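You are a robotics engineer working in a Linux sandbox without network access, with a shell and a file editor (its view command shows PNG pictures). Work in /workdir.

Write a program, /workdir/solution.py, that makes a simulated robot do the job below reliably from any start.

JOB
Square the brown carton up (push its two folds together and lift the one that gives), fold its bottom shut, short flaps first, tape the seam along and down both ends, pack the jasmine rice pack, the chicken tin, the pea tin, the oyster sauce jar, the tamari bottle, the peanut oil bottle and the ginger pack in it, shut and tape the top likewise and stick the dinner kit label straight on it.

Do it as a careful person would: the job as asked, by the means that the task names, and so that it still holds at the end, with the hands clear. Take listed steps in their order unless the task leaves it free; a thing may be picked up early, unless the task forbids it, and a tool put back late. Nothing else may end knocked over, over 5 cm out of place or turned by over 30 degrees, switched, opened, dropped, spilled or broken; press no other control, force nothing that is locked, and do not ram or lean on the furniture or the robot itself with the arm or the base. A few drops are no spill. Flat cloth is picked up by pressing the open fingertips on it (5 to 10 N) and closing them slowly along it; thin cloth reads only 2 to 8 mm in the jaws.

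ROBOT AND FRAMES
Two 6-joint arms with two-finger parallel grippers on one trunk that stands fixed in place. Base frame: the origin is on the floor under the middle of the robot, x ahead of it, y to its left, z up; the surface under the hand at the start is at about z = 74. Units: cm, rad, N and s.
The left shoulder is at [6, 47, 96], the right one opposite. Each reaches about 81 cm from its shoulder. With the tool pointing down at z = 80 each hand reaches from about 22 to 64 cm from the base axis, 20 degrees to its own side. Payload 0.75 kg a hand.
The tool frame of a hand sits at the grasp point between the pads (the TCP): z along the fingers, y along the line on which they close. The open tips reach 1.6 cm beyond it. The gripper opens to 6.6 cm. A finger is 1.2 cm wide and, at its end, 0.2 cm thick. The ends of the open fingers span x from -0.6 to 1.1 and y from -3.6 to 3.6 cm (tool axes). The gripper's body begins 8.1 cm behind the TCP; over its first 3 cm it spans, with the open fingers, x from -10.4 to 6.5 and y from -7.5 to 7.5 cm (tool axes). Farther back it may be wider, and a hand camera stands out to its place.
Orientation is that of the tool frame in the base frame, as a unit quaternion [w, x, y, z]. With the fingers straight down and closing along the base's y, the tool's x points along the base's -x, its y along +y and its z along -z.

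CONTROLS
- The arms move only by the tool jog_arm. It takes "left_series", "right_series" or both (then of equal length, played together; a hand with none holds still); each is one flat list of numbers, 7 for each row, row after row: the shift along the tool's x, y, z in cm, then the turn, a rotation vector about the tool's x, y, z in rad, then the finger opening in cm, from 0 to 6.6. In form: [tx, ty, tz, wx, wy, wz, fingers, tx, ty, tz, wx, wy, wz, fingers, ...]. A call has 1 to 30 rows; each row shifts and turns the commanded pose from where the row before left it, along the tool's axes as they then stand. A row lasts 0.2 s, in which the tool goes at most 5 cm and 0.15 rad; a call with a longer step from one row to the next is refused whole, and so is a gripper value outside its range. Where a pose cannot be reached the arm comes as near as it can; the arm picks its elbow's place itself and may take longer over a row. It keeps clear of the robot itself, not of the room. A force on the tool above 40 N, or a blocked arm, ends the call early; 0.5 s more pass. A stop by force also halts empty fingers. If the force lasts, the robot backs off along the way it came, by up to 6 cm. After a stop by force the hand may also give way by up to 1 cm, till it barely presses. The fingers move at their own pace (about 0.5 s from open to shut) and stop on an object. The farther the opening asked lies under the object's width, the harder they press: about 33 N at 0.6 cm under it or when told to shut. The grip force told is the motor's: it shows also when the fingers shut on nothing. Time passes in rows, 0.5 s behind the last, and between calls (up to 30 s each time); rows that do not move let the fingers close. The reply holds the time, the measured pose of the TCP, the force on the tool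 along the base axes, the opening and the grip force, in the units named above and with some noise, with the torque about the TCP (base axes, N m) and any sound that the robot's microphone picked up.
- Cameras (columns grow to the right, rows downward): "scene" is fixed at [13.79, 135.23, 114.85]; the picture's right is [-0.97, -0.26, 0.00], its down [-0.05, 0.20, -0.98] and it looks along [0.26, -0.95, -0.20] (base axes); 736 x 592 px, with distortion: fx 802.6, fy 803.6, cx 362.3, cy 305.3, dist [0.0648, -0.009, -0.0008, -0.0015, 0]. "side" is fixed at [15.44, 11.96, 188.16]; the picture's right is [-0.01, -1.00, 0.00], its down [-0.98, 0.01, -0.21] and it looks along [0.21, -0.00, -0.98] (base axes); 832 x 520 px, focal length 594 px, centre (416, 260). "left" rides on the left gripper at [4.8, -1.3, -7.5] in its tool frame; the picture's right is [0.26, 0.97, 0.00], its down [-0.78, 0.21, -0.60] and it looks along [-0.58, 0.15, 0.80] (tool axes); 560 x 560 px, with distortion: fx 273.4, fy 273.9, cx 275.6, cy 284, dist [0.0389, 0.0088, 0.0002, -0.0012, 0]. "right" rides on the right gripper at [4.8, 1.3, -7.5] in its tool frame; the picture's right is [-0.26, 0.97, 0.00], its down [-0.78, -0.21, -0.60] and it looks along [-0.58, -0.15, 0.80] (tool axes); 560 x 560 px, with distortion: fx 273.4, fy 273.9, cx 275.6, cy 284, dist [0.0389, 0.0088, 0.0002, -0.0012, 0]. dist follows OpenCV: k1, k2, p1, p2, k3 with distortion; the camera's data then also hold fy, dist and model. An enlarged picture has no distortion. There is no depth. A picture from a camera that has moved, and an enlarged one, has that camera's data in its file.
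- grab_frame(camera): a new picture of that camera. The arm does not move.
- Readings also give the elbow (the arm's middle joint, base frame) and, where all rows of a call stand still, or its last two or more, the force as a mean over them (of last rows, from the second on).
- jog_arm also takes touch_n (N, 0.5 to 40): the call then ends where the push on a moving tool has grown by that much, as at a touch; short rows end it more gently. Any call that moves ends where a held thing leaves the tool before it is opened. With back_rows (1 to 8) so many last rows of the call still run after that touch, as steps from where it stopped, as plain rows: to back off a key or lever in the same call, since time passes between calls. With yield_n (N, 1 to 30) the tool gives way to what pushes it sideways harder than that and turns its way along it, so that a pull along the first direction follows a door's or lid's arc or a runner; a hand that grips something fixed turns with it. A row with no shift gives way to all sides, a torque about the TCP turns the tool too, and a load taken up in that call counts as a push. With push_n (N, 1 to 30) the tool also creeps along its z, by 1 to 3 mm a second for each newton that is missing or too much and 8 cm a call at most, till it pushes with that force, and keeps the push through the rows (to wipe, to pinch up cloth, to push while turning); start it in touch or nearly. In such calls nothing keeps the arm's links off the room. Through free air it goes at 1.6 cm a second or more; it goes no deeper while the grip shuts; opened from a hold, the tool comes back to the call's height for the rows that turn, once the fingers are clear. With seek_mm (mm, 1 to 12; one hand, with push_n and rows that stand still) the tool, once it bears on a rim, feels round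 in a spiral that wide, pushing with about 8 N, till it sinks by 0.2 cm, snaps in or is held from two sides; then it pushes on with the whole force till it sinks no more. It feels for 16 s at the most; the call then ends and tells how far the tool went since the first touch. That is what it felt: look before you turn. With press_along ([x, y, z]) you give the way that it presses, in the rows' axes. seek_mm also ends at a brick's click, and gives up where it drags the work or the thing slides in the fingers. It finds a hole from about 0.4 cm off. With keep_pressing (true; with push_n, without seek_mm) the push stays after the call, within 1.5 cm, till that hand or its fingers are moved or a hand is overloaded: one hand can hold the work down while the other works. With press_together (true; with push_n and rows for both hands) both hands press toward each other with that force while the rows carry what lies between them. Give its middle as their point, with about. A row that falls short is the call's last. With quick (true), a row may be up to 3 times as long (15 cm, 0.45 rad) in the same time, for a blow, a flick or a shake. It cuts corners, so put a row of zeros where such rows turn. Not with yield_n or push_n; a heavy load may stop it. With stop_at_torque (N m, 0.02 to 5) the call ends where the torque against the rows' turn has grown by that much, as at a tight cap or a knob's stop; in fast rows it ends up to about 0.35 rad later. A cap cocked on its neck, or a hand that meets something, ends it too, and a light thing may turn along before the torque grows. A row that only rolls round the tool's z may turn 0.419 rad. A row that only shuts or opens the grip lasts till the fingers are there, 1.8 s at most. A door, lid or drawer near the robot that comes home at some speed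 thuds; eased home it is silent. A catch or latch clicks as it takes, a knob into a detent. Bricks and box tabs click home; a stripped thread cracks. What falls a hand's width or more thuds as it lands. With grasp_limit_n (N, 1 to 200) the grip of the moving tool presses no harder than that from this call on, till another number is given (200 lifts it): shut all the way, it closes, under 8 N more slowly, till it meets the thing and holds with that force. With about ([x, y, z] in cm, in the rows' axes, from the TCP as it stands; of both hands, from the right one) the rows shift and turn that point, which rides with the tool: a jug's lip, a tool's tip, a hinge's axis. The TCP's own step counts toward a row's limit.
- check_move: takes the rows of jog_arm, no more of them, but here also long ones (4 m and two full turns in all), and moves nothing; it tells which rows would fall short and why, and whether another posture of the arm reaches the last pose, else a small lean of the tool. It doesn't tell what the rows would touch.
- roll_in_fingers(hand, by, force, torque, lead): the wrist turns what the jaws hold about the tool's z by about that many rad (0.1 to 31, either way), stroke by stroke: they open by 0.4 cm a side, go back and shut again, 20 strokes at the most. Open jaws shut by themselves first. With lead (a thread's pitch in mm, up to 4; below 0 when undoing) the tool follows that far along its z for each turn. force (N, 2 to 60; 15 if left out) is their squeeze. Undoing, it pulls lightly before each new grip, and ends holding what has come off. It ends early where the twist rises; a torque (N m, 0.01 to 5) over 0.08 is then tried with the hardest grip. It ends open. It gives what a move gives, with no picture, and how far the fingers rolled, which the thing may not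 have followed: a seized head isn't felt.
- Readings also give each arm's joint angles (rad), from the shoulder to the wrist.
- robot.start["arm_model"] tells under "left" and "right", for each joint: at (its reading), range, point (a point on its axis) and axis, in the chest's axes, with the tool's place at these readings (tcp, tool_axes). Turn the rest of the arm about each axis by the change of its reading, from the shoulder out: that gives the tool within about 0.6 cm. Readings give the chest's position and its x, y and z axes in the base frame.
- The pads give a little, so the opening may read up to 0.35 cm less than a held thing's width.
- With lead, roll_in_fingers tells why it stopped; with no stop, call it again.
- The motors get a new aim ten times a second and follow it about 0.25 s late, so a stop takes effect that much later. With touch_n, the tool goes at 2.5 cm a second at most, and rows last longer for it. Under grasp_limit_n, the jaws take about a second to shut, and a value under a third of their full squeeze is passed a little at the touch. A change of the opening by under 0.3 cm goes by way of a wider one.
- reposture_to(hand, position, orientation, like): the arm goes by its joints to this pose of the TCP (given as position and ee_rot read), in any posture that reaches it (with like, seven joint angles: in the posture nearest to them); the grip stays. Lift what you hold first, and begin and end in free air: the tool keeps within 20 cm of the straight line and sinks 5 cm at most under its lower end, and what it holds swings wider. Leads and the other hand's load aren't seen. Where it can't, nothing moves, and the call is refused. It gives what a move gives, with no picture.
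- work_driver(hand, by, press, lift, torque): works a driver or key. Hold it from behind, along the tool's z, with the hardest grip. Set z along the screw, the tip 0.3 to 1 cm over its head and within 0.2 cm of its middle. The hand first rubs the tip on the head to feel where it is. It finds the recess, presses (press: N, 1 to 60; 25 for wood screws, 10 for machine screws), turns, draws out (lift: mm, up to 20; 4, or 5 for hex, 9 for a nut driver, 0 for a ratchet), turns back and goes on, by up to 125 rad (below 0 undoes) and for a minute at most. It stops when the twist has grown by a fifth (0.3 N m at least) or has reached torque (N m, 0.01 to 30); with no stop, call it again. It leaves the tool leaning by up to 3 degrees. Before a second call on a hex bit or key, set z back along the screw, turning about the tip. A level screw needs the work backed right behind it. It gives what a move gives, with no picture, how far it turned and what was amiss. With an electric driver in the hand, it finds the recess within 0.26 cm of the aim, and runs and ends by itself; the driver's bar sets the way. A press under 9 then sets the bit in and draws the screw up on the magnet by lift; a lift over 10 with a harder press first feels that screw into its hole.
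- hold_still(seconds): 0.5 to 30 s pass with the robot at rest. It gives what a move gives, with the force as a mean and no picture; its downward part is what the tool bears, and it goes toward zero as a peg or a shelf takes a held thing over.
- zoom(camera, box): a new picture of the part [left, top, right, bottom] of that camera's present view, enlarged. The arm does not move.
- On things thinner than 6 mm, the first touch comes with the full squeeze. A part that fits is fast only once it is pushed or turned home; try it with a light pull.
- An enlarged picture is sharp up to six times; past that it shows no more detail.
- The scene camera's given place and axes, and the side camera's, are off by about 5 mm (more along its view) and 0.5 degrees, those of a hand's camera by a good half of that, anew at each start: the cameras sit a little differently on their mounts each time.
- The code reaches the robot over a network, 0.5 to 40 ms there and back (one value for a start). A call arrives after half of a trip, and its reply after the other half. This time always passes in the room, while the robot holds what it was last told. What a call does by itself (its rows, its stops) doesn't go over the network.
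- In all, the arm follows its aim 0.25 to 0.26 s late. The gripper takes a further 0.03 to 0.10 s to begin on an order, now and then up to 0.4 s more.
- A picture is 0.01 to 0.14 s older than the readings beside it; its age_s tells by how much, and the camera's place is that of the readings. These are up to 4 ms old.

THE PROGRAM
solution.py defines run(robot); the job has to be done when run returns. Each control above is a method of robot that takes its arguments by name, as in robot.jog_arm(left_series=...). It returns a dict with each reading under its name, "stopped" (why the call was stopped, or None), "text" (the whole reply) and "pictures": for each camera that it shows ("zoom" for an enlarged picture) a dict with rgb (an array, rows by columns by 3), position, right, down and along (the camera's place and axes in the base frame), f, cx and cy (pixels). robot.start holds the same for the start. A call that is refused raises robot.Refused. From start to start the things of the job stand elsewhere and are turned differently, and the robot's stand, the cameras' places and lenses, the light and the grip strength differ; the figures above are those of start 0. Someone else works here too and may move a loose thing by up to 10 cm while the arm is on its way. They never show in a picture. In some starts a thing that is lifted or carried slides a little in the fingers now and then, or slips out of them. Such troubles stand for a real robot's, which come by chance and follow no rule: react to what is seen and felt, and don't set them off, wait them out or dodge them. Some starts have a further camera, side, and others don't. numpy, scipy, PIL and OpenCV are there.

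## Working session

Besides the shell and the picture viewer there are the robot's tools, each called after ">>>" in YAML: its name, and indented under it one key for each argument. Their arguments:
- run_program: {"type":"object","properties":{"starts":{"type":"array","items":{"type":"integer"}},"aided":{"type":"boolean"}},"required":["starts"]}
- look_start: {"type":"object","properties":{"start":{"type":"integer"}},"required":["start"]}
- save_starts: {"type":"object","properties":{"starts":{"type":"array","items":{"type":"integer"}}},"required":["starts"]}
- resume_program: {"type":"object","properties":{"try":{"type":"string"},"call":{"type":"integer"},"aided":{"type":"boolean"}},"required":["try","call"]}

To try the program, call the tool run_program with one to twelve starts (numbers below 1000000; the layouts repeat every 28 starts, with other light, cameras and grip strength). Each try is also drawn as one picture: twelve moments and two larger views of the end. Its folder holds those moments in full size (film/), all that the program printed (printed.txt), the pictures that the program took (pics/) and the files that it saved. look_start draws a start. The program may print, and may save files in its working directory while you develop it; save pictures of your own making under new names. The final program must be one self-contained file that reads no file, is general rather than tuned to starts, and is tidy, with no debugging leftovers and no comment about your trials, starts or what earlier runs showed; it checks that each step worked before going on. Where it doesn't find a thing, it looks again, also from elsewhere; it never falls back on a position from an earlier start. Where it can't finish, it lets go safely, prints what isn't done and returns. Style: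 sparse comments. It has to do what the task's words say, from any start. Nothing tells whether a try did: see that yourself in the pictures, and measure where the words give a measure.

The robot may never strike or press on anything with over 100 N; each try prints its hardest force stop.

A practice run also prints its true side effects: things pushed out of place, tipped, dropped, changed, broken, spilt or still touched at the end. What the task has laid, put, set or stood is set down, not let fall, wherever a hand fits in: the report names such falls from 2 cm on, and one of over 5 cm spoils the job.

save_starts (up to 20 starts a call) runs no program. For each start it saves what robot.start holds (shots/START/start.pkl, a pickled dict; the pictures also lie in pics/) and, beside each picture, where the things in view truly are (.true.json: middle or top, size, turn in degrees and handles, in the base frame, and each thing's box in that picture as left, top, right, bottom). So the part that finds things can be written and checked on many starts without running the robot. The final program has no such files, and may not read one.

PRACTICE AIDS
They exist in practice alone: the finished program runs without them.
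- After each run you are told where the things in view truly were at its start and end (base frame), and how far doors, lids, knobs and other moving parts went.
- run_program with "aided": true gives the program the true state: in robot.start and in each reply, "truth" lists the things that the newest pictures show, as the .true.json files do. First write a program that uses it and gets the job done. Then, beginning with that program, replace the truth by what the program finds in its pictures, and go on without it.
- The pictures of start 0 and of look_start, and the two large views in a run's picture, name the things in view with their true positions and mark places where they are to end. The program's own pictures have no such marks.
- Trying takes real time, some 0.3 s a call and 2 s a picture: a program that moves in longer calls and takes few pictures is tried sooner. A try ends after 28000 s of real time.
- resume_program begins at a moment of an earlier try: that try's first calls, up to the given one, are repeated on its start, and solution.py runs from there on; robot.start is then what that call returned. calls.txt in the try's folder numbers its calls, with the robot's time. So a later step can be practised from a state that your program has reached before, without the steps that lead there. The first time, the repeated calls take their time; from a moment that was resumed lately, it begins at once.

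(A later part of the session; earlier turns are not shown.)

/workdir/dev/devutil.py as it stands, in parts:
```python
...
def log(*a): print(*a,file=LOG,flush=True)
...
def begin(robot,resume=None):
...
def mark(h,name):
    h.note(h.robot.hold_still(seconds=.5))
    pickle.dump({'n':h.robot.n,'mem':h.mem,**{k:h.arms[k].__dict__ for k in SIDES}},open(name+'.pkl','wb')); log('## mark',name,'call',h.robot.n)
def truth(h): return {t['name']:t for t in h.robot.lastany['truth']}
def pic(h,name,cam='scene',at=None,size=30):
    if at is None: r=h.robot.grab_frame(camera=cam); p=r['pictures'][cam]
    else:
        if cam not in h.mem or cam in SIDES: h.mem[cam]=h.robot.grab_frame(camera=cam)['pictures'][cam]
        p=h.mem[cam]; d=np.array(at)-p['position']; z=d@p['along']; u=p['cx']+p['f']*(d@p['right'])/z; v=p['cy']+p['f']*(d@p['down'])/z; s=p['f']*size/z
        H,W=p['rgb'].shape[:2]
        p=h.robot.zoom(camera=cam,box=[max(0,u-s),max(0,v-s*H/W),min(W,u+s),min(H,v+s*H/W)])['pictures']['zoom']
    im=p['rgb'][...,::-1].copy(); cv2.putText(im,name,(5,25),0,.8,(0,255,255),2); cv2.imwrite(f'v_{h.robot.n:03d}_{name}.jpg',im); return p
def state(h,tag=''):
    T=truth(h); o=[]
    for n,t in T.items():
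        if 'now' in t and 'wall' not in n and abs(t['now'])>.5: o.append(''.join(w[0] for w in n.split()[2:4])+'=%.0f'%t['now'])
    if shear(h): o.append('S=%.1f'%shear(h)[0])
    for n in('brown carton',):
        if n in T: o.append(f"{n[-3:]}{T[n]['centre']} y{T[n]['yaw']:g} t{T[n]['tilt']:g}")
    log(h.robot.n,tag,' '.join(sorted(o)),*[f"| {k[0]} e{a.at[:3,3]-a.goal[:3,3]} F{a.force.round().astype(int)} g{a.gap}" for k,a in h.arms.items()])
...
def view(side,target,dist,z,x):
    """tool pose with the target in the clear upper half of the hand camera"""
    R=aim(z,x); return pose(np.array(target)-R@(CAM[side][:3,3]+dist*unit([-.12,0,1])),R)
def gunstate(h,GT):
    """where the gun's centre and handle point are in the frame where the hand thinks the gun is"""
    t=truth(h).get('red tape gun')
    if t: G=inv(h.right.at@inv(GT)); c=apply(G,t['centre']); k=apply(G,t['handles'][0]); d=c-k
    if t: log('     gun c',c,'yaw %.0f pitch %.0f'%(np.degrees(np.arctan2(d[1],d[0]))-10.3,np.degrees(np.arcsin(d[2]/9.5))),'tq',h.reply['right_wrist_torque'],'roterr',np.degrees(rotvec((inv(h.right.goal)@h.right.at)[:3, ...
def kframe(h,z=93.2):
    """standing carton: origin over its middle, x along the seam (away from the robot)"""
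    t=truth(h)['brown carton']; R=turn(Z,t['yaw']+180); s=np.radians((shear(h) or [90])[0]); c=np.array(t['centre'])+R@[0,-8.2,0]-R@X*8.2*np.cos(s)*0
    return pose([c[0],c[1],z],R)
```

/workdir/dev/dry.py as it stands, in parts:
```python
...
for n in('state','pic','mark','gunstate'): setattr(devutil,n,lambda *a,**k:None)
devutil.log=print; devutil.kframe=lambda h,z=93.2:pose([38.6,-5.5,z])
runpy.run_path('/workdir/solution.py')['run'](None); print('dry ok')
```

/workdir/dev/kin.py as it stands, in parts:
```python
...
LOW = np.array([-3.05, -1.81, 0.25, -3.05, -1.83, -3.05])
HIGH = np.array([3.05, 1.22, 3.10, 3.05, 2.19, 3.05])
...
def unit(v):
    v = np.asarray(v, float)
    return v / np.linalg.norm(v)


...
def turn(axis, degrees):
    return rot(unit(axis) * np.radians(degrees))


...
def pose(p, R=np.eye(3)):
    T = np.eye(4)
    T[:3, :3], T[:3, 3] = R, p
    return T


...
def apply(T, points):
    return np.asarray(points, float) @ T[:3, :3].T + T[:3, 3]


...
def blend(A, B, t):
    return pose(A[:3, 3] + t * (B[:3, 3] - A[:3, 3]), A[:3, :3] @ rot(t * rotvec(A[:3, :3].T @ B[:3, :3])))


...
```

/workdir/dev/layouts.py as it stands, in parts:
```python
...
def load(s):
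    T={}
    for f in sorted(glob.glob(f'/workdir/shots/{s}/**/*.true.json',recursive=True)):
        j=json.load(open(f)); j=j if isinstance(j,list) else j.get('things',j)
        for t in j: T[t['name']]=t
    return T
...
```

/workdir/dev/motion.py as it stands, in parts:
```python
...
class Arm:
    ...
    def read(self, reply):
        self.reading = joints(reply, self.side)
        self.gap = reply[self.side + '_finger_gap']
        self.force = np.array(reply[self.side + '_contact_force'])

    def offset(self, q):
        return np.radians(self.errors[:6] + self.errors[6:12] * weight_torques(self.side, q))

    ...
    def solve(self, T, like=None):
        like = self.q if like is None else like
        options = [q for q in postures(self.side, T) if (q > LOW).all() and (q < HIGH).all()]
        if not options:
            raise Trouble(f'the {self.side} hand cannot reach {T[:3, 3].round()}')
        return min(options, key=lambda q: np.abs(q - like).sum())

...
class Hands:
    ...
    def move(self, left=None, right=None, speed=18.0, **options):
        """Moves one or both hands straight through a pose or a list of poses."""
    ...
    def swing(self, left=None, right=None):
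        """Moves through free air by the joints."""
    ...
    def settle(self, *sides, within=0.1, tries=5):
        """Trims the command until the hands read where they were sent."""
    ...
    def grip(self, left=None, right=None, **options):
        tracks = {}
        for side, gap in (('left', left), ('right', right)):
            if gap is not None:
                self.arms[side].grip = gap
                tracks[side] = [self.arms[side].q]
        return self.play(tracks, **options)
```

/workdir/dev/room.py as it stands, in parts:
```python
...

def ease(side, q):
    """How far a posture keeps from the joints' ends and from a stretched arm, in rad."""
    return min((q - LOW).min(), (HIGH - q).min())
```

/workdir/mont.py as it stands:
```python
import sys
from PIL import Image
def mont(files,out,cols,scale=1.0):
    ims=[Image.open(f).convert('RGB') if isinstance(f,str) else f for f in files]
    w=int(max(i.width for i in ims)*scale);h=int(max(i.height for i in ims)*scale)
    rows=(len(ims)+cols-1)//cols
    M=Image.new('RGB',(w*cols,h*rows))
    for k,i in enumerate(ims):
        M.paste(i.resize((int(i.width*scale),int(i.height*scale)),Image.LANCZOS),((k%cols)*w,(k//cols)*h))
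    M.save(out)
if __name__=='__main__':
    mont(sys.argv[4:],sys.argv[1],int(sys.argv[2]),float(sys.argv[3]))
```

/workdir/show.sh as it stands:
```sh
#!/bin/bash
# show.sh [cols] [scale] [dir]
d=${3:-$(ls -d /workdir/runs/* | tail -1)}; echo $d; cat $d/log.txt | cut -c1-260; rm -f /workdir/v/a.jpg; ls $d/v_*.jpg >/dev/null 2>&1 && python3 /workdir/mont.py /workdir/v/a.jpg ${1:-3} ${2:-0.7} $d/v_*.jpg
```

>>> resume_program:
  try: "037_start26"
  call: 141
  aided: true

```text
start 26: the program ran to its end; ended at 305 s after 14 calls; force stops 0; side effects: kit carton front bottom is still touched; kit gun is still touched; picture: runs/038_start26/film.png
truly, at the start (base frame, cm): brown carton middle [44.7, 8.0, 74.2], turned -90.0 degrees; jasmine rice pack middle [31.3, 38.6, 78.4], turned 162.0 degrees; brown carton inside top [39.7, 8.0, 82.3], turned -90.0 degrees; chicken tin middle [53.1, 30.5, 77.0], turned 168.0 degrees; pea tin middle [63.1, 13.4, 77.7], turned 106.0 degrees; oyster sauce jar middle [35.6, 47.8, 77.3], turned -118.0 degrees; tamari bottle middle [61.1, 44.0, 78.5], turned 158.0 degrees; peanut oil bottle middle [52.9, 22.9, 78.0], turned 94.0 degrees; ginger pack middle [38.9, 40.2, 77.0], turned 29.0 degrees; dinner kit label middle [66.7, -31.0, 81.5], turned -90.0 degrees; brown carton back bottom flap middle [35.1, -8.0, 75.1], turned to 0.0 degrees (shut 90.0, open 0.0); brown carton front bottom flap middle [35.1, 8.0, 74.2], turned to 0.0 degrees (shut 90.0, open 0.0); brown carton left bottom flap middle [35.5, 11.0, 74.8], turned to 0.0 degrees (shut 90.0, open 0.0); brown carton back wall middle [44.7, -8.0, 75.1], turned to 178.0 degrees (shut 90.0, open 0.0); brown carton left wall middle [44.7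, 11.0, 74.8], turned to 2.0 degrees (shut 90.0, open 0.0); brown carton back top flap middle [54.3, -8.0, 75.1], turned to 0.0 degrees (shut 90.0, open 0.0)
truly, at the end (base frame, cm): brown carton middle [36.3, -0.3, 87.6], turned -178.0 degrees; jasmine rice pack middle [31.3, 38.6, 78.4], turned 162.0 degrees; brown carton inside top [36.5, -8.5, 92.6], turned -178.0 degrees; chicken tin middle [53.1, 30.5, 77.0], turned 168.0 degrees; pea tin middle [63.1, 13.4, 77.7], turned 106.0 degrees; oyster sauce jar middle [35.6, 47.8, 77.3], turned -118.0 degrees; tamari bottle middle [61.1, 44.0, 78.5], turned 158.0 degrees; peanut oil bottle middle [52.9, 22.9, 78.0], turned 94.0 degrees; ginger pack middle [38.9, 40.2, 77.0], turned 29.0 degrees; dinner kit label middle [66.7, -31.0, 81.5], turned -90.0 degrees; brown carton left bottom flap middle [43.6, -8.2, 92.8], turned to 90.0 degrees (shut 90.0, open 0.0); brown carton front bottom flap middle [36.4, -4.3, 93.2], turned to 90.3 degrees (shut 90.0, open 0.0); red tape gun middle [27.5, -8.9, 106.6], turned -114.0 degrees; brown carton left wall middle [47.7, -8.2, 87.6], turned to 89.4 degrees (shut 90.0, open 0.0); brown carton back bottom flap middle [36.5, -12.6, 93.2], turned to 90.3 degrees (shut 90.0, open 0.0); brown carton right bottom flap middle [29.3, -8.7, 92.5], turned to 94.6 degrees (shut 90.0, open 0.0)
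truly, parts that move: brown carton back bottom flap turns from 90 (shut) to 0 (open) degrees: 0 at the start, 0 to 90.3 on the way, 90.3 at the end; brown carton front bottom flap turns from 90 (shut) to 0 (open) degrees: 0 at the start, 0 to 90.3 on the way, 90.3 at the end; brown carton left bottom flap turns from 90 (shut) to 0 (open) degrees: 0 at the start, 0 to 90 on the way, 90 at the end; brown carton back wall turns from 90 (shut) to 0 (open) degrees: 178 at the start, 90.6 to 178 on the way, 90.6 at the end; brown carton left wall turns from 90 (shut) to 0 (open) degrees: 2 at the start, 2 to 89.4 on the way, 89.4 at the end; brown carton back top flap turns from 90 (shut) to 0 (open) degrees: 0 at the start, 0 to 0 on the way, 0 at the end; brown carton right bottom flap turns from 90 (shut) to 0 (open) degrees: 94.7 at the start, 94.6 to 94.7 on the way, 94.6 at the end; brown carton right wall turns from 90 (shut) to 0 (open) degrees: 87.6 at the start, 87.6 to 89.4 on the way, 89.4 at the end
```

```bash
cd /workdir; ./show.sh 3 0.7 | cut -c1-170
```

```text
/workdir/runs/038_start26
['jasmine rice pack', 'chicken tin', 'pea tin', 'oyster sauce jar', 'tamari bottle', 'peanut oil bottle', 'ginger pack', 'dinner kit label', 'red tape gun']
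     gun c [ 0.1  0.6 -0.2] yaw 11 pitch 0 tq [-0.1, -0.67, -0.01] roterr [-1.  -0.7 -1.8]
   -- call 143 {'heard': 'rip'}
143  S=89.4 bb=90 fb=90 rb=95 ton[36.3, -0.6, 87.6] y-178 t90 | l e[-0.3 -0.6  1.1] F[-3  3  8] g6.58 | r e[-0.   0.   1.1] F[-9 -5  0] g2.37
     gun c [ 0.3  0.1 -0.1] yaw 8 pitch 1 tq [0.13, -0.37, -0.15] roterr [-1.3  1.  -1.2]
   -- call 144 {'heard': 'rip, rip'}
144  S=89.4 bb=90 fb=90 rb=95 ton[36.3, -0.6, 87.6] y-178 t90 | l e[-0.3 -0.6  1.1] F[-2  2  6] g6.57 | r e[0.3 0.  0.8] F[13  6 12] g2.2
     gun c [ 0.5 -0.6 -0.1] yaw 1 pitch 1 tq [0.19, -0.2, -0.05] roterr [-1.4  1.1 -0.5]
## mark mid call 146
147  S=89.4 bb=90 fb=90 lb=90 rb=95 ton[36.3, -0.3, 87.6] y-178 t90 | l e[ 0.1 -0.4 -0. ] F[ 3 -9  1] g6.62 | r e[-0.   0.2  0.9] F[10  5 11] g2.15
149  S=89.4 bb=90 fb=90 lb=90 rb=95 ton[36.3, -0.3, 87.6] y-178 t90 | l e[ 0.2 -0.2  1.2] F[ 3 -2 10] g6.62 | r e[-0.1  0.1  0.9] F[7 3 9] g2.15
## mark side call 150
   -- call 151 {'heard': 'rip'}
151  S=89.4 bb=90 fb=90 lb=90 rb=95 ton[36.3, -0.3, 87.6] y-178 t90 | l e[ 0.1 -0.3  1.2] F[ 2 -1 11] g6.62 | r e[-0.1  0.   0.9] F[ 8  6 12] g2.15
     gun c [ 0.5 -0.6 -0.3] yaw 1 pitch 1 tq [0.05, 0.23, 0.12] roterr [-0.7  1.1 -0. ]
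   -- call 152 {'heard': 'rip'}
152  S=89.4 bb=90 fb=90 lb=90 rb=95 ton[36.3, -0.3, 87.6] y-178 t90 | l e[ 0.1 -0.3  1.2] F[ 1 -1 12] g6.62 | r e[-0.4  0.   0.3] F[2 3 2] g2.2
     gun c [ 0.7 -0.7 -0.3] yaw -0 pitch 1 tq [0.13, 0.43, -0.02] roterr [-0.1  0.4  0.8]
153  S=89.4 bb=90 fb=90 lb=90 rb=95 ton[36.3, -0.3, 87.6] y-178 t90 | l e[ 0.1 -0.3  1.2] F[ 2 -1 11] g6.62 | r e[ 0.3  0.1 -1.2] F[9 7 0] g2.2
     gun c [ 0.6 -0.8 -0.3] yaw -0 pitch 1 tq [-0.11, 0.26, 0.18] roterr [ 0.3 -1.4  0.4]
## mark end call 155
```

View /workdir/v/a.jpg

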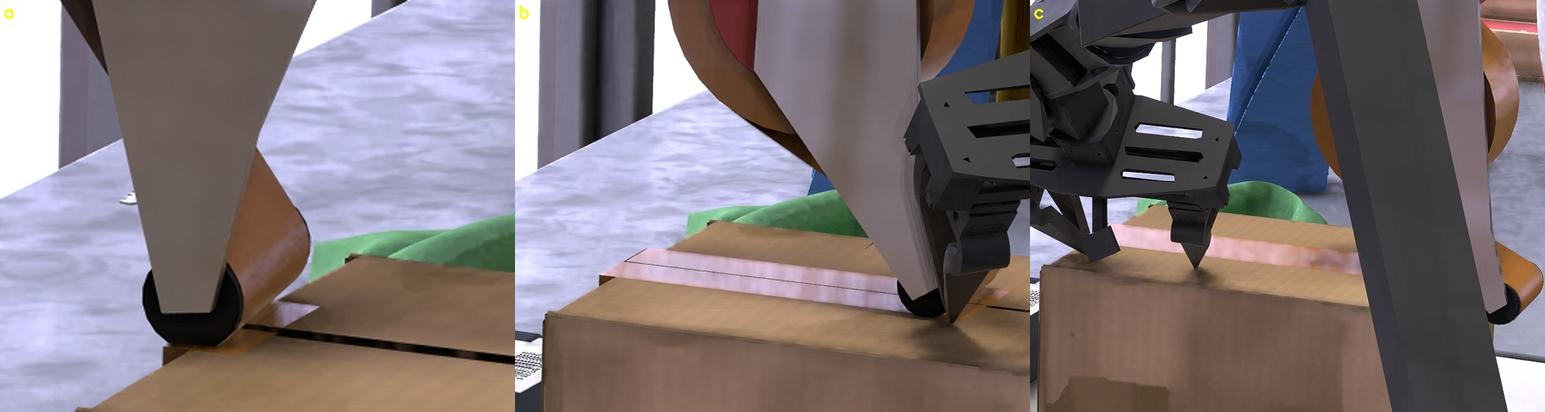

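```bash
cd /workdir; cat > solution.py <<'E'
import sys; sys.path.insert(0,'/workdir/dev')
from devutil import *
def run(robot):
    h=begin(robot,'038_start26/end'); K=kframe(h)
    G0=pose([-5,-1.7,0.5],aim(-Z,-X)); GT=inv(pose([-1.2,.4,-3.65],turn(Y,43.5)))@G0; gunstate(h,GT)
    def P(x,z,a): return K@pose([x,0,z],np.column_stack([-Z,X,-Y])@turn(Z,a))@pose([-14.6,5.7,0])@GT
    for a in((-13.5,1,30),(-12,0,30),(-12,-2,30),(-12,-4,30),(-12,-6,30)):
        h.move(right=P(*a),speed=3); state(h,a); gunstate(h,GT)
    mark(h,'down'); pic(h,'a','scene',[25,-8.7,92],10)
    for a in((-14,-6,30),(-17,-6,30),(-20,-3,15)):
        h.move(right=P(*a),speed=3); state(h,a)
    pic(h,'b','scene',[22,-8.7,92],10); pic(h,'b2','right')
    h.move([pose([0,0,3])@h.left.goal,pose([0,12,5])@h.left.goal]); state(h)
    h.swing(view('left',apply(K,[11,0,-3]),24,[-.15,-1,-.6],-Z)); pic(h,'far','left',apply(K,[11,0,-3]),10)
    h.swing(view('left',apply(K,[-11,0,-3]),24,[.3,-1,-.9],-Z)); pic(h,'near','left',apply(K,[-11,0,-3]),12); mark(h,'looked')
E
python3 dev/dry.py 2>&1 | tail -8
```

```text
jump right 3.11 [ 1.4 -0.3  2.1  2.6 -0.4 -0. ]
jump right 3.09 [ 1.3 -0.3  1.9  0.   0.6  2.7]
dry ok
```

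```bash
cd /workdir; sed -i 's/(-13.5,1,30),(-12,0,30),(-12,-2,30),(-12,-4,30),(-12,-6,30)/(-13.3,1,22),(-12,0,24),(-12,-2,24),(-12,-4,24),(-12,-6,24)/; s/(-14,-6,30),(-17,-6,30),(-20,-3,15)/(-14,-6,20),(-17,-6,10),(-20,-3,3)/' solution.py; python3 dev/dry.py 2>&1 | tail -8
```

```text
dry ok
```

>>> resume_program:
  try: "038_start26"
  call: 155
  aided: true

```text
start 26: the program ran to its end; ended at 325 s after 20 calls; force stops 0; side effects: kit gun is still touched; picture: runs/039_start26/film.png
truly, at the start (base frame, cm): brown carton middle [44.7, 8.0, 74.2], turned -90.0 degrees; jasmine rice pack middle [31.3, 38.6, 78.4], turned 162.0 degrees; brown carton inside top [39.7, 8.0, 82.3], turned -90.0 degrees; chicken tin middle [53.1, 30.5, 77.0], turned 168.0 degrees; pea tin middle [63.1, 13.4, 77.7], turned 106.0 degrees; oyster sauce jar middle [35.6, 47.8, 77.3], turned -118.0 degrees; tamari bottle middle [61.1, 44.0, 78.5], turned 158.0 degrees; peanut oil bottle middle [52.9, 22.9, 78.0], turned 94.0 degrees; ginger pack middle [38.9, 40.2, 77.0], turned 29.0 degrees; dinner kit label middle [66.7, -31.0, 81.5], turned -90.0 degrees; brown carton back bottom flap middle [35.1, -8.0, 75.1], turned to 0.0 degrees (shut 90.0, open 0.0); brown carton front bottom flap middle [35.1, 8.0, 74.2], turned to 0.0 degrees (shut 90.0, open 0.0); brown carton left bottom flap middle [35.5, 11.0, 74.8], turned to 0.0 degrees (shut 90.0, open 0.0); brown carton back wall middle [44.7, -8.0, 75.1], turned to 178.0 degrees (shut 90.0, open 0.0); brown carton left wall middle [44.7, 11.0, 74.8], turned to 2.0 degrees (shut 90.0, open 0.0); brown carton back top flap middle [54.3, -8.0, 75.1], turned to 0.0 degrees (shut 90.0, open 0.0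)
truly, at the end (base frame, cm): brown carton middle [36.3, -0.2, 87.6], turned -178.0 degrees; jasmine rice pack middle [31.3, 38.6, 78.4], turned 162.0 degrees; brown carton inside top [36.6, -8.4, 92.6], turned -178.0 degrees; chicken tin middle [53.1, 30.5, 77.0], turned 168.0 degrees; pea tin middle [63.1, 13.4, 77.7], turned 106.0 degrees; oyster sauce jar middle [35.6, 47.8, 77.3], turned -118.0 degrees; tamari bottle middle [61.1, 44.0, 78.5], turned 158.0 degrees; peanut oil bottle middle [52.9, 22.9, 78.0], turned 94.0 degrees; ginger pack middle [38.9, 40.2, 77.0], turned 29.0 degrees; dinner kit label middle [66.7, -31.0, 81.5], turned -90.0 degrees; red tape gun middle [20.7, -9.1, 104.2], turned -87.0 degrees; brown carton right bottom flap middle [29.4, -8.6, 92.5], turned to 94.9 degrees (shut 90.0, open 0.0); brown carton front bottom flap middle [36.4, -4.3, 93.2], turned to 90.3 degrees (shut 90.0, open 0.0); brown carton right wall middle [25.3, -8.7, 87.6], turned to 89.4 degrees (shut 90.0, open 0.0); brown carton back bottom flap middle [36.5, -12.5, 93.2], turned to 90.5 degrees (shut 90.0, open 0.0); brown carton left bottom flap middle [43.6, -8.2, 92.6], turned to 93.0 degrees (shut 90.0, open 0.0)
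truly, parts that move: brown carton back bottom flap turns from 90 (shut) to 0 (open) degrees: 0 at the start, 0 to 90.5 on the way, 90.5 at the end; brown carton front bottom flap turns from 90 (shut) to 0 (open) degrees: 0 at the start, 0 to 90.3 on the way, 90.3 at the end; brown carton left bottom flap turns from 90 (shut) to 0 (open) degrees: 0 at the start, 0 to 93 on the way, 93 at the end; brown carton back wall turns from 90 (shut) to 0 (open) degrees: 178 at the start, 90.6 to 178 on the way, 90.6 at the end; brown carton left wall turns from 90 (shut) to 0 (open) degrees: 2 at the start, 2 to 89.4 on the way, 89.4 at the end; brown carton back top flap turns from 90 (shut) to 0 (open) degrees: 0 at the start, 0 to 0 on the way, 0 at the end; brown carton right bottom flap turns from 90 (shut) to 0 (open) degrees: 94.6 at the start, 94.6 to 94.9 on the way, 94.9 at the end; brown carton right wall turns from 90 (shut) to 0 (open) degrees: 89.4 at the start, 89.4 to 89.4 on the way, 89.4 at the end
```

```bash
cd /workdir; ./show.sh 3 0.7 | cut -c1-170
```

```text
/workdir/runs/039_start26
     gun c [ 0.6 -0.7 -0.2] yaw -0 pitch 1 tq [-0.12, 0.28, 0.17] roterr [ 0.4 -1.4  0.4]
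156 (-13.3, 1, 22) S=89.4 bb=90 fb=90 lb=90 rb=95 ton[36.3, -0.3, 87.6] y-178 t90 | l e[ 0.1 -0.3  1.3] F[ 1  0 12] g6.6 | r e[-0.   0.3 -0.9] F[4 9 1] g2.15
     gun c [ 0.6 -0.6 -0.3] yaw 0 pitch 1 tq [-0.27, 0.3, 0.01] roterr [ 0.8 -1.2  0.6]
157 (-12, 0, 24) S=89.4 bb=90 fb=90 lb=90 rb=95 ton[36.3, -0.3, 87.6] y-178 t90 | l e[ 0.1 -0.3  1.3] F[ 1 -1 11] g6.6 | r e[-0.2  0.3 -0.8] F[1 8 0] g2.15
     gun c [ 0.6 -0.6 -0.3] yaw -1 pitch 1 tq [-0.34, 0.49, -0.03] roterr [ 1.  -1.   0.9]
   -- call 158 {'heard': 'snap, rip, snap'}
158 (-12, -2, 24) S=89.4 bb=90 fb=90 lb=90 rb=95 ton[36.3, 0.2, 87.6] y-178 t90 | l e[ 0.1 -0.3  1.3] F[ 1 -1 10] g6.6 | r e[-0.3  0.3  0.3] F[-1  4  9] g2.19
     gun c [ 0.6 -0.7 -0.3] yaw -1 pitch 1 tq [-0.34, 0.42, -0.07] roterr [0.1 0.8 0.9]
159 (-12, -4, 24) S=89.4 bb=90 fb=90 lb=90 rb=95 ton[36.3, 0.4, 87.6] y-178 t90 | l e[ 0.1 -0.2  1.1] F[ 2  0 10] g6.6 | r e[-0.5  0.5  2.1] F[-4  4 23] g2.19
     gun c [ 0.4 -0.7 -0. ] yaw -1 pitch 4 tq [-0.17, 0.17, 0.03] roterr [-0.9  3.3  0.4]
160 (-12, -6, 24) S=89.4 bb=90 fb=90 lb=90 rb=95 ton[36.3, 0.6, 87.6] y-178 t90 | l e[-0.  -0.3  1.1] F[ 1  0 13] g6.6 | r e[-1.   1.   3.5] F[-8  6 33] g2.21
     gun c [ 0.2 -0.6  0.2] yaw 0 pitch 7 tq [0.1, 0.17, 0.28] roterr [-1.6  5.6  0.1]
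## mark down call 161
163 (-14, -6, 20) S=89.4 bb=90 fb=90 lb=92 rb=95 ton[36.3, 0.0, 87.6] y-178 t90 | l e[-0.  -0.3  1.1] F[ 0  0 12] g6.6 | r e[-0.7  0.7  2.9] F[-8 -3 16] g2.19
164 (-17, -6, 10) S=89.4 bb=90 fb=90 lb=93 rb=95 ton[36.4, -0.6, 87.6] y-178 t90 | l e[-0.  -0.3  1.1] F[ 0  0 11] g6.6 | r e[-0.4  0.3  2.8] F[-10  -6  14] g2.43
165 (-20, -3, 3) S=89.4 bb=90 fb=90 lb=93 rb=95 ton[36.3, -0.2, 87.6] y-178 t90 | l e[-0.  -0.3  1.2] F[ 0  0 11] g6.6 | r e[-0.  -0.  -0.8] F[-5 -6 -9] g2.21
168  S=89.4 fb=90 lb=93 rb=95 ton[36.3, -0.2, 87.6] y-178 t90 | l e[ 0.2  0.  -0.4] F[10 -7 -1] g6.6 | r e[-0.   0.  -0.6] F[-4 -6 -8] g2.21
## mark looked call 175
```

View /workdir/v/a.jpg

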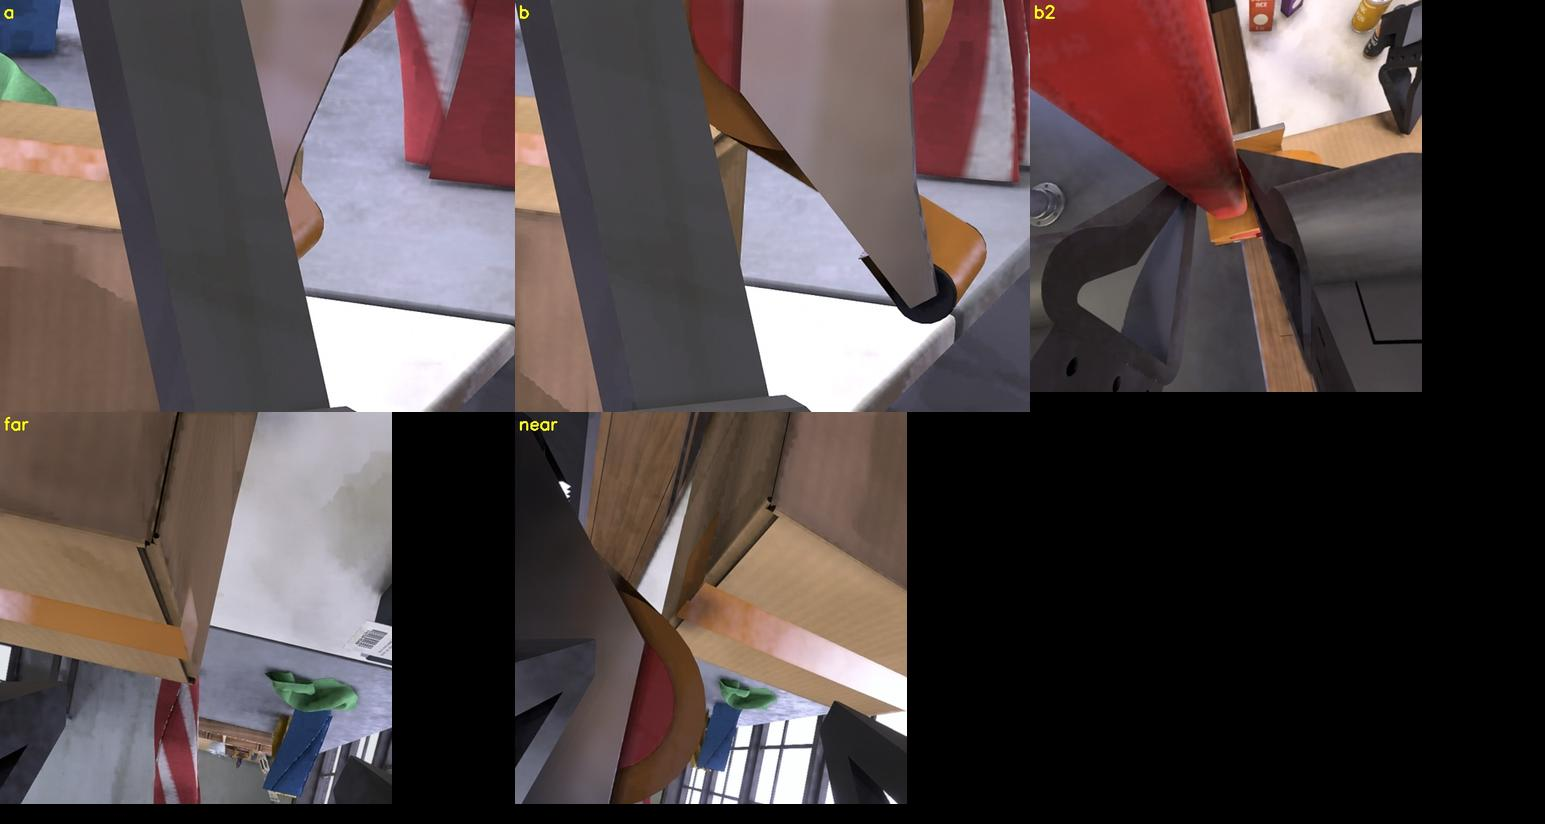

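```bash
cd /workdir
cat >> dev/devutil.py <<'E'
def gunfit(h,GT):
    t=truth(h).get('red tape gun')
    if not t: log('no gun seen'); return GT
    A=inv(h.right.at); c=apply(A,t['centre']); d=unit(c-apply(A,t['handles'][0])); y0=inv(GT)[:3,1]
    z=unit(np.cross(d,y0)); x=turn(z,-10.3)@d; G=pose(c,aim(z,x)); log('   gun in hand',c,'pitch %.0f yaw %.0f'%(np.degrees(np.arctan2(x[2],abs(x[0]))),np.degrees(np.arcsin(x[1]))),'roller',apply(G,[14.1,-5,0])); return inv(G)
E
sed -i 's/^devutil.log=print/devutil.gunfit=lambda h,G:G; devutil.log=print/' dev/dry.py
cat > solution.py <<'E'
import sys; sys.path.insert(0,'/workdir/dev')
from devutil import *
def run(robot):
    h=begin(robot,'037_start26/held'); K=kframe(h)
    G=pose([46.1,-33.6,76.9],turn(Z,10)); G0=pose([-4.5,-1.7,0.3],aim(-Z,X))
    h.move(right=pose([0,-10,0])@h.right.goal)
    h.swing(right=pose([0,0,22])@G@G0); h.move(right=G@G0,speed=10); h.settle('right',within=.2); h.grip(right=0); h.move(right=pose([4,0,25])@G@G0,speed=8)
    GT=inv(pose([0,0,0],turn(Y,-56))@inv(G0)); GT=gunfit(h,GT); pic(h,'a','right'); mark(h,'gun'); log(h.right.q)
    def P(x,z,a): return K@pose([x,0,z],np.column_stack([-Z,X,-Y])@turn(Z,a))@pose([-14.1,5,0])@GT
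    h.swing(right=pose([0,-16,0])@P(14,-3,3)); GT=gunfit(h,GT); h.move(right=P(14,-3,3)); h.settle('right',within=.3); GT=gunfit(h,GT); pic(h,'b','right'); h.mem['GT']=GT; mark(h,'wall')
    for a in((12.6,-3,3),(11.6,-3,3),(10.6,-3,3),(10.6,-1,5),(10.6,1.3,5),(10,2,5),(6,1,5),(0,1,5)):
        h.move(right=P(*a),speed=4); state(h,a); gunstate(h,GT)
        if a[0]>7: pic(h,str(a),'scene',apply(K,[12,0,0]),7)
    mark(h,'mid')
E
python3 dev/dry.py 2>&1 | tail -8
```

```text
  File "/workdir/solution.py", line 10, in run
    h.swing(right=pose([0,-16,0])@P(14,-3,3)); GT=gunfit(h,GT); h.move(right=P(14,-3,3)); h.settle('right',within=.3); GT=gunfit(h,GT); pic(h,'b','right'); h.mem['GT']=GT; mark(h,'wall')
                                                                ~~~~~~^^^^^^^^^^^^^^^^^^
  File "/workdir/dev/motion.py", line 114, in move
    q = self.arms[side].solve(blend(way[k], way[k + 1], s - k), q)
  File "/workdir/dev/motion.py", line 53, in solve
    raise Trouble(f'the {self.side} hand cannot reach {T[:3, 3].round()}')
motion.Trouble: the right hand cannot reach [ 55. -12. 109.]
```

```bash
cd /workdir; python3 - <<'E'
s=open('solution.py').read()
s=s.replace("    h.swing(right=pose([0,0,22])","    K2=pose([42,-8,93.2],turn(Z,-32)); h.move([blend(K,K2,t)@inv(K)@h.left.goal for t in np.linspace(0,1,6)[1:]],speed=5); state(h); K=kframe(h); log(K); mark(h,'turned')\n    h.swing(right=pose([0,0,22])")
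s=s.replace("pose([0,-16,0])@P(14,-3,3)","pose([-3,-14,0])@P(14,-3,3)")
open('solution.py','w').write(s)
E
sed -i 's/pose(\[38.6,-5.5,z\])/pose([42,-8,z],turn(Z,-32))/' dev/dry.py
python3 dev/dry.py 2>&1 | tail -8
```

```text
[[ 0.8  0.5  0.  42. ]
 [-0.5  0.8  0.  -8. ]
 [ 0.   0.   1.  93.2]
 [ 0.   0.   0.   1. ]]
[ 0.3  0.2  1.5 -0.   1.5 -3. ]
dry ok
```

>>> resume_program:
  try: "037_start26"
  call: 122
  aided: true

```text
start 26: the program ran to its end; ended at 280 s after 8 calls; force stops 0; side effects: kit carton back bottom is still touched; kit carton front bottom is still touched; kit gun is still touched; picture: runs/040_start26/film.png
truly, at the start (base frame, cm): brown carton middle [44.7, 8.0, 74.2], turned -90.0 degrees; jasmine rice pack middle [31.3, 38.6, 78.4], turned 162.0 degrees; brown carton inside top [39.7, 8.0, 82.3], turned -90.0 degrees; chicken tin middle [53.1, 30.5, 77.0], turned 168.0 degrees; pea tin middle [63.1, 13.4, 77.7], turned 106.0 degrees; oyster sauce jar middle [35.6, 47.8, 77.3], turned -118.0 degrees; tamari bottle middle [61.1, 44.0, 78.5], turned 158.0 degrees; peanut oil bottle middle [52.9, 22.9, 78.0], turned 94.0 degrees; ginger pack middle [38.9, 40.2, 77.0], turned 29.0 degrees; dinner kit label middle [66.7, -31.0, 81.5], turned -90.0 degrees; brown carton back bottom flap middle [35.1, -8.0, 75.1], turned to 0.0 degrees (shut 90.0, open 0.0); brown carton front bottom flap middle [35.1, 8.0, 74.2], turned to 0.0 degrees (shut 90.0, open 0.0); brown carton left bottom flap middle [35.5, 11.0, 74.8], turned to 0.0 degrees (shut 90.0, open 0.0); brown carton back wall middle [44.7, -8.0, 75.1], turned to 178.0 degrees (shut 90.0, open 0.0); brown carton left wall middle [44.7, 11.0, 74.8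], turned to 2.0 degrees (shut 90.0, open 0.0); brown carton back top flap middle [54.3, -8.0, 75.1], turned to 0.0 degrees (shut 90.0, open 0.0)
truly, at the end (base frame, cm): brown carton middle [45.3, 0.8, 87.6], turned 160.0 degrees; jasmine rice pack middle [31.3, 38.6, 78.4], turned 162.0 degrees; brown carton inside top [42.6, -6.9, 92.6], turned 160.0 degrees; chicken tin middle [53.1, 30.5, 77.0], turned 168.0 degrees; pea tin middle [63.1, 13.4, 77.7], turned 106.0 degrees; oyster sauce jar middle [35.6, 47.8, 77.3], turned -118.0 degrees; tamari bottle middle [61.1, 44.0, 78.5], turned 158.0 degrees; peanut oil bottle middle [52.9, 22.9, 78.0], turned 94.0 degrees; ginger pack middle [38.9, 40.2, 77.0], turned 29.0 degrees; dinner kit label middle [66.7, -31.0, 81.5], turned -90.0 degrees; brown carton right bottom flap middle [35.5, -4.6, 92.5], turned to 94.6 degrees (shut 90.0, open 0.0); brown carton front bottom flap middle [44.0, -3.1, 93.3], turned to 88.8 degrees (shut 90.0, open 0.0); brown carton back bottom flap middle [40.6, -10.6, 93.3], turned to 89.0 degrees (shut 90.0, open 0.0); red tape gun middle [48.5, -33.9, 93.2], turned 8.0 degrees; brown carton right wall middle [31.7, -3.1, 87.6], turned to 87.6 degrees (shut 90.0, open 0.0); brown carton back wall middle [39.2, -14.4, 87.6], turned to 92.4 degrees (shut 90.0, open 0.0)
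truly, parts that move: brown carton back bottom flap turns from 90 (shut) to 0 (open) degrees: 0 at the start, 0 to 89 on the way, 89 at the end; brown carton front bottom flap turns from 90 (shut) to 0 (open) degrees: 0 at the start, 0 to 88.8 on the way, 88.8 at the end; brown carton left bottom flap turns from 90 (shut) to 0 (open) degrees: 0 at the start, 0 to 89.7 on the way, 89.7 at the end; brown carton back wall turns from 90 (shut) to 0 (open) degrees: 178 at the start, 91.6 to 178 on the way, 92.4 at the end; brown carton left wall turns from 90 (shut) to 0 (open) degrees: 2 at the start, 2 to 88.4 on the way, 87.6 at the end; brown carton back top flap turns from 90 (shut) to 0 (open) degrees: 0 at the start, 0 to 0 on the way, 0 at the end; brown carton right bottom flap turns from 90 (shut) to 0 (open) degrees: 94.7 at the start, 94.6 to 94.7 on the way, 94.6 at the end; brown carton right wall turns from 90 (shut) to 0 (open) degrees: 87.6 at the start, 87.6 to 87.6 on the way, 87.6 at the end
```

```bash
cd /workdir; ./show.sh 4 0.5 | sed 's/S=.*ton/ /' | cut -c1-170
```

```text
/workdir/runs/040_start26
124   [45.2, 0.8, 87.6] y160 t90 | l e[-0.2 -0.5  1.2] F[-9  7  5] g6.6 | r e[-0.3 -0.1 -0.4] F[ 2  1 -2] g4.45
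[[ 0.9  0.3  0.  42.4]
 [-0.3  0.9  0.  -6.9]
 [ 0.   0.   1.  93.2]
 [ 0.   0.   0.   1. ]]
## mark turned call 125
   -- call 130 {'right hand out of reach, approached as far as the arm can': 'row 14 (row 14: joint 6 at its end (1 is at the shoulder); short by 1.7 cm and 0.017 rad)'}
```

View /workdir/v/a.jpg

```text
The path /workdir/v/a.jpg does not exist. Please provide a valid path.
```

```bash
cd /workdir; python3 - <<'E'
import re
s=open('solution.py').read()
s=s.replace("'037_start26/held'","'040_start26/turned'").replace("    h.move(right=pose([0,-10,0])@h.right.goal)\n","")
s=s.replace("turn(Z,-32)","turn(Z,-36)").replace("pose([4,0,25])@G@G0","pose([4,0,25])@G@G0@pose([0,0,0],turn(Z,25))")
open('solution.py','w').write(s)
s=open('dev/motion.py').read()
s=s.replace("if (q > LOW).all() and (q < HIGH).all()]","if ease(q - self.offset(q)) > 0]")
open('dev/motion.py','w').write(s)
s=open('dev/room.py').read()
s=s[:s.index("\n\ndef ease")]
open('dev/room.py','w').write(s)
open('dev/kin.py','a').write('''

def ease(q):
    return min((q - LOW).min(), (HIGH - q).min())
''')
E
python3 dev/dry.py 2>&1 | tail -3; python3 -c "
import pickle; st=pickle.load(open('/workdir/shots/26/start.pkl','rb')); m=st['arm_model']['right']; print([j['range'] for j in (m['joints'] if 'joints' in m else m)])"
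```

```text
  File "/workdir/dev/motion.py", line 53, in solve
    raise Trouble(f'the {self.side} hand cannot reach {T[:3, 3].round()}')
motion.Trouble: the right hand cannot reach [ 42. -36.  99.]Traceback (most recent call last):
  File "<string>", line 2, in <module>
    import pickle; st=pickle.load(open('/workdir/shots/26/start.pkl','rb')); m=st['arm_model']['right']; print([j['range'] for j in (m['joints'] if 'joints' in m else m)])
                                                                                                                ~^^^^^^^^^
TypeError: string indices must be integers, not 'str'
```

```bash
cd /workdir; python3 -c "
import pickle; st=pickle.load(open('/workdir/shots/26/start.pkl','rb')); m=st['arm_model']['right']; print(m['range'])"; sed -i 's/G@G0@pose(\[0,0,0\],turn(Z,25))/G@G0@pose([0,0,0],turn(Z,15))/; s/turn(Z,10))/turn(Z,5))/; s/\[46.1,-33.6,76.9\]/[46.25,-34.0,76.9]/' solution.py; python3 dev/dry.py 2>&1 | tail -3
```

```text
[[-3.05433, 3.05433], [-1.81514, 1.22173], [0.0, 0.0], [0.03491, 3.10669], [-3.05433, 3.05433], [-1.8326, 2.19911], [-3.05433, 3.05433]]
 [ 0.   0.   0.   1. ]]
[ 0.3  0.2  1.5 -0.   1.5 -2.7]
dry ok
```

>>> resume_program:
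  try: "040_start26"
  call: 125
  aided: true

```text
start 26: the program ran to its end; ended at 305 s after 33 calls; force stops 0; side effects: kit carton front bottom is still touched; kit gun is still touched; picture: runs/041_start26/film.png
truly, at the start (base frame, cm): brown carton middle [44.7, 8.0, 74.2], turned -90.0 degrees; jasmine rice pack middle [31.3, 38.6, 78.4], turned 162.0 degrees; brown carton inside top [39.7, 8.0, 82.3], turned -90.0 degrees; chicken tin middle [53.1, 30.5, 77.0], turned 168.0 degrees; pea tin middle [63.1, 13.4, 77.7], turned 106.0 degrees; oyster sauce jar middle [35.6, 47.8, 77.3], turned -118.0 degrees; tamari bottle middle [61.1, 44.0, 78.5], turned 158.0 degrees; peanut oil bottle middle [52.9, 22.9, 78.0], turned 94.0 degrees; ginger pack middle [38.9, 40.2, 77.0], turned 29.0 degrees; dinner kit label middle [66.7, -31.0, 81.5], turned -90.0 degrees; brown carton back bottom flap middle [35.1, -8.0, 75.1], turned to 0.0 degrees (shut 90.0, open 0.0); brown carton front bottom flap middle [35.1, 8.0, 74.2], turned to 0.0 degrees (shut 90.0, open 0.0); brown carton left bottom flap middle [35.5, 11.0, 74.8], turned to 0.0 degrees (shut 90.0, open 0.0); brown carton back wall middle [44.7, -8.0, 75.1], turned to 178.0 degrees (shut 90.0, open 0.0); brown carton left wall middle [44.7, 11.0, 74.8], turned to 2.0 degrees (shut 90.0, open 0.0); brown carton back top flap middle [54.3, -8.0, 75.1], turned to 0.0 degrees (shut 90.0, open 0.0)
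truly, at the end (base frame, cm): brown carton middle [45.8, 0.7, 87.6], turned 159.0 degrees; jasmine rice pack middle [31.3, 38.6, 78.4], turned 162.0 degrees; brown carton inside top [42.9, -6.9, 92.6], turned 159.0 degrees; chicken tin middle [53.1, 30.5, 77.0], turned 168.0 degrees; pea tin middle [63.1, 13.4, 77.7], turned 106.0 degrees; oyster sauce jar middle [35.6, 47.8, 77.3], turned -118.0 degrees; tamari bottle middle [61.1, 44.0, 78.5], turned 158.0 degrees; peanut oil bottle middle [52.9, 22.9, 78.0], turned 94.0 degrees; ginger pack middle [38.9, 40.2, 77.0], turned 29.0 degrees; dinner kit label middle [66.7, -31.0, 81.5], turned -90.0 degrees; brown carton right bottom flap middle [35.9, -4.4, 92.5], turned to 94.6 degrees (shut 90.0, open 0.0); brown carton front bottom flap middle [44.4, -3.1, 93.2], turned to 90.3 degrees (shut 90.0, open 0.0); brown carton back bottom flap middle [40.7, -10.5, 93.2], turned to 90.3 degrees (shut 90.0, open 0.0); red tape gun middle [46.7, -8.4, 109.1], turned -17.0 degrees; brown carton right wall middle [32.1, -2.7, 87.6], turned to 87.6 degrees (shut 90.0, open 0.0); brown carton left bottom flap middle [49.2, -9.3, 92.8], turned to 90.0 degrees (shut 90.0, open 0.0)
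truly, parts that move: brown carton back bottom flap turns from 90 (shut) to 0 (open) degrees: 0 at the start, 0 to 90.3 on the way, 90.3 at the end; brown carton front bottom flap turns from 90 (shut) to 0 (open) degrees: 0 at the start, 0 to 90.3 on the way, 90.3 at the end; brown carton left bottom flap turns from 90 (shut) to 0 (open) degrees: 0 at the start, 0 to 90 on the way, 90 at the end; brown carton back wall turns from 90 (shut) to 0 (open) degrees: 178 at the start, 92.4 to 178 on the way, 92.4 at the end; brown carton left wall turns from 90 (shut) to 0 (open) degrees: 2 at the start, 2 to 2 on the way, 2 at the end; brown carton back top flap turns from 90 (shut) to 0 (open) degrees: 0 at the start, 0 to 0 on the way, 0 at the end; brown carton right bottom flap turns from 90 (shut) to 0 (open) degrees: 94.6 at the start, 94.6 to 94.6 on the way, 94.6 at the end; brown carton right wall turns from 90 (shut) to 0 (open) degrees: 87.6 at the start, 87.6 to 87.6 on the way, 87.6 at the end
```

```bash
cd /workdir; ./show.sh 4 0.5 | sed 's/S=.*ton/ /' | cut -c1-170
```

```text
/workdir/runs/041_start26
126   [45.8, 0.7, 87.6] y159 t90 | l e[-0.1 -0.3  1. ] F[-8  7  5] g6.56 | r e[-0.3 -0.1 -0.3] F[ 3  1 -3] g4.48
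[[ 0.9  0.4  0.  42.9]
 [-0.4  0.9  0.  -7. ]
 [ 0.   0.   1.  93.2]
 [ 0.   0.   0.   1. ]]
## mark turned call 127
   gun in hand [ 4.  -1.4  3.2] pitch 36 yaw 0 roller [15.3  3.7 11.6]
## mark gun call 134
[ 0.3  0.2  1.5 -0.   1.5 -2.7]
   gun in hand [ 4.4 -1.4  2.9] pitch 36 yaw -1 roller [15.8  3.4 11.3]
   gun in hand [ 4.3 -1.5  2.9] pitch 36 yaw -1 roller [15.7  3.4 11.3]
## mark wall call 143
144 (12.6, -3, 3)  [45.8, 0.7, 87.6] y159 t90 | l e[ 0.  -0.4  1. ] F[-2  2  7] g6.59 | r e[-0.  -0.3 -0.7] F[19  7  0] g2.16
     gun c [ 0.  0. -0.] yaw 0 pitch 0 tq [-0.13, 0.23, 0.16] roterr [-0.3  0.6  0.8]
146 (11.6, -3, 3)  [45.8, 0.7, 87.6] y159 t90 | l e[ 0.  -0.4  1. ] F[-4  2  8] g6.59 | r e[ 0.4 -0.6 -0.8] F[20  7  0] g2.16
     gun c [ 0.  0. -0.] yaw 0 pitch 0 tq [-0.13, -0.05, 0.1] roterr [ 0.4  0.5 -0.1]
148 (10.6, -3, 3)  [45.8, 0.7, 87.6] y159 t90 | l e[ 0.  -0.4  1. ] F[-3  2  8] g6.59 | r e[ 0.5 -0.8 -0.8] F[20  5  0] g2.2
     gun c [-0.   0.1  0. ] yaw 1 pitch -0 tq [-0.12, -0.35, 0.12] roterr [ 0.8  0.7 -1.2]
150 (10.6, -1, 5)  [45.8, 0.7, 87.6] y159 t90 | l e[ 0.  -0.4  1. ] F[-4  2  7] g6.59 | r e[ 0.8 -0.7 -1.1] F[  2  -1 -11] g2.2
     gun c [-0.   0.1 -0.1] yaw 1 pitch -0 tq [-0.06, -0.56, -0.1] roterr [ 0.3  1.1 -0.9]
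152 (10.6, 1.3, 5)  [45.8, 0.7, 87.6] y159 t90 | l e[ 0.  -0.4  1. ] F[-2  2  7] g6.58 | r e[ 0.4 -0.5 -0.5] F[ -8  -6 -10] g2.2
     gun c [ 0.1  0.1 -0. ] yaw 1 pitch -0 tq [-0.02, -0.32, -0.11] roterr [ 0.4  1.  -0.6]
154 (10, 2, 5)  [45.8, 0.7, 87.6] y159 t90 | l e[ 0.  -0.4  1. ] F[-2  1  6] g6.58 | r e[ 0.3 -0.1 -0.6] F[ 7  3 -3] g2.2
     gun c [-0.   0.1  0. ] yaw 1 pitch -1 tq [0.07, -0.1, -0.13] roterr [0.  0.7 0.2]
   -- call 156 {'heard': 'rip'}
156 (6, 1, 5)  [45.8, 0.7, 87.6] y159 t90 | l e[ 0.  -0.4  1. ] F[-2  0  7] g6.59 | r e[ 0.  -0.2  0.5] F[13  5  9] g2.18
     gun c [0.1 0.1 0. ] yaw 1 pitch 1 tq [-0.09, 0.23, 0.14] roterr [ 0.6 -0.4 -0.2]
   -- call 157 {'heard': 'rip'}
157 (0, 1, 5)  [45.8, 0.7, 87.6] y159 t90 | l e[ 0.  -0.4  1. ] F[-3  1  7] g6.59 | r e[ 0.2 -0.1  0.5] F[11  6  9] g2.18
     gun c [ 0.1  0.1 -0. ] yaw 0 pitch 1 tq [-0.18, 0.18, 0.15] roterr [ 0.8 -0.4 -0.1]
## mark mid call 158
```

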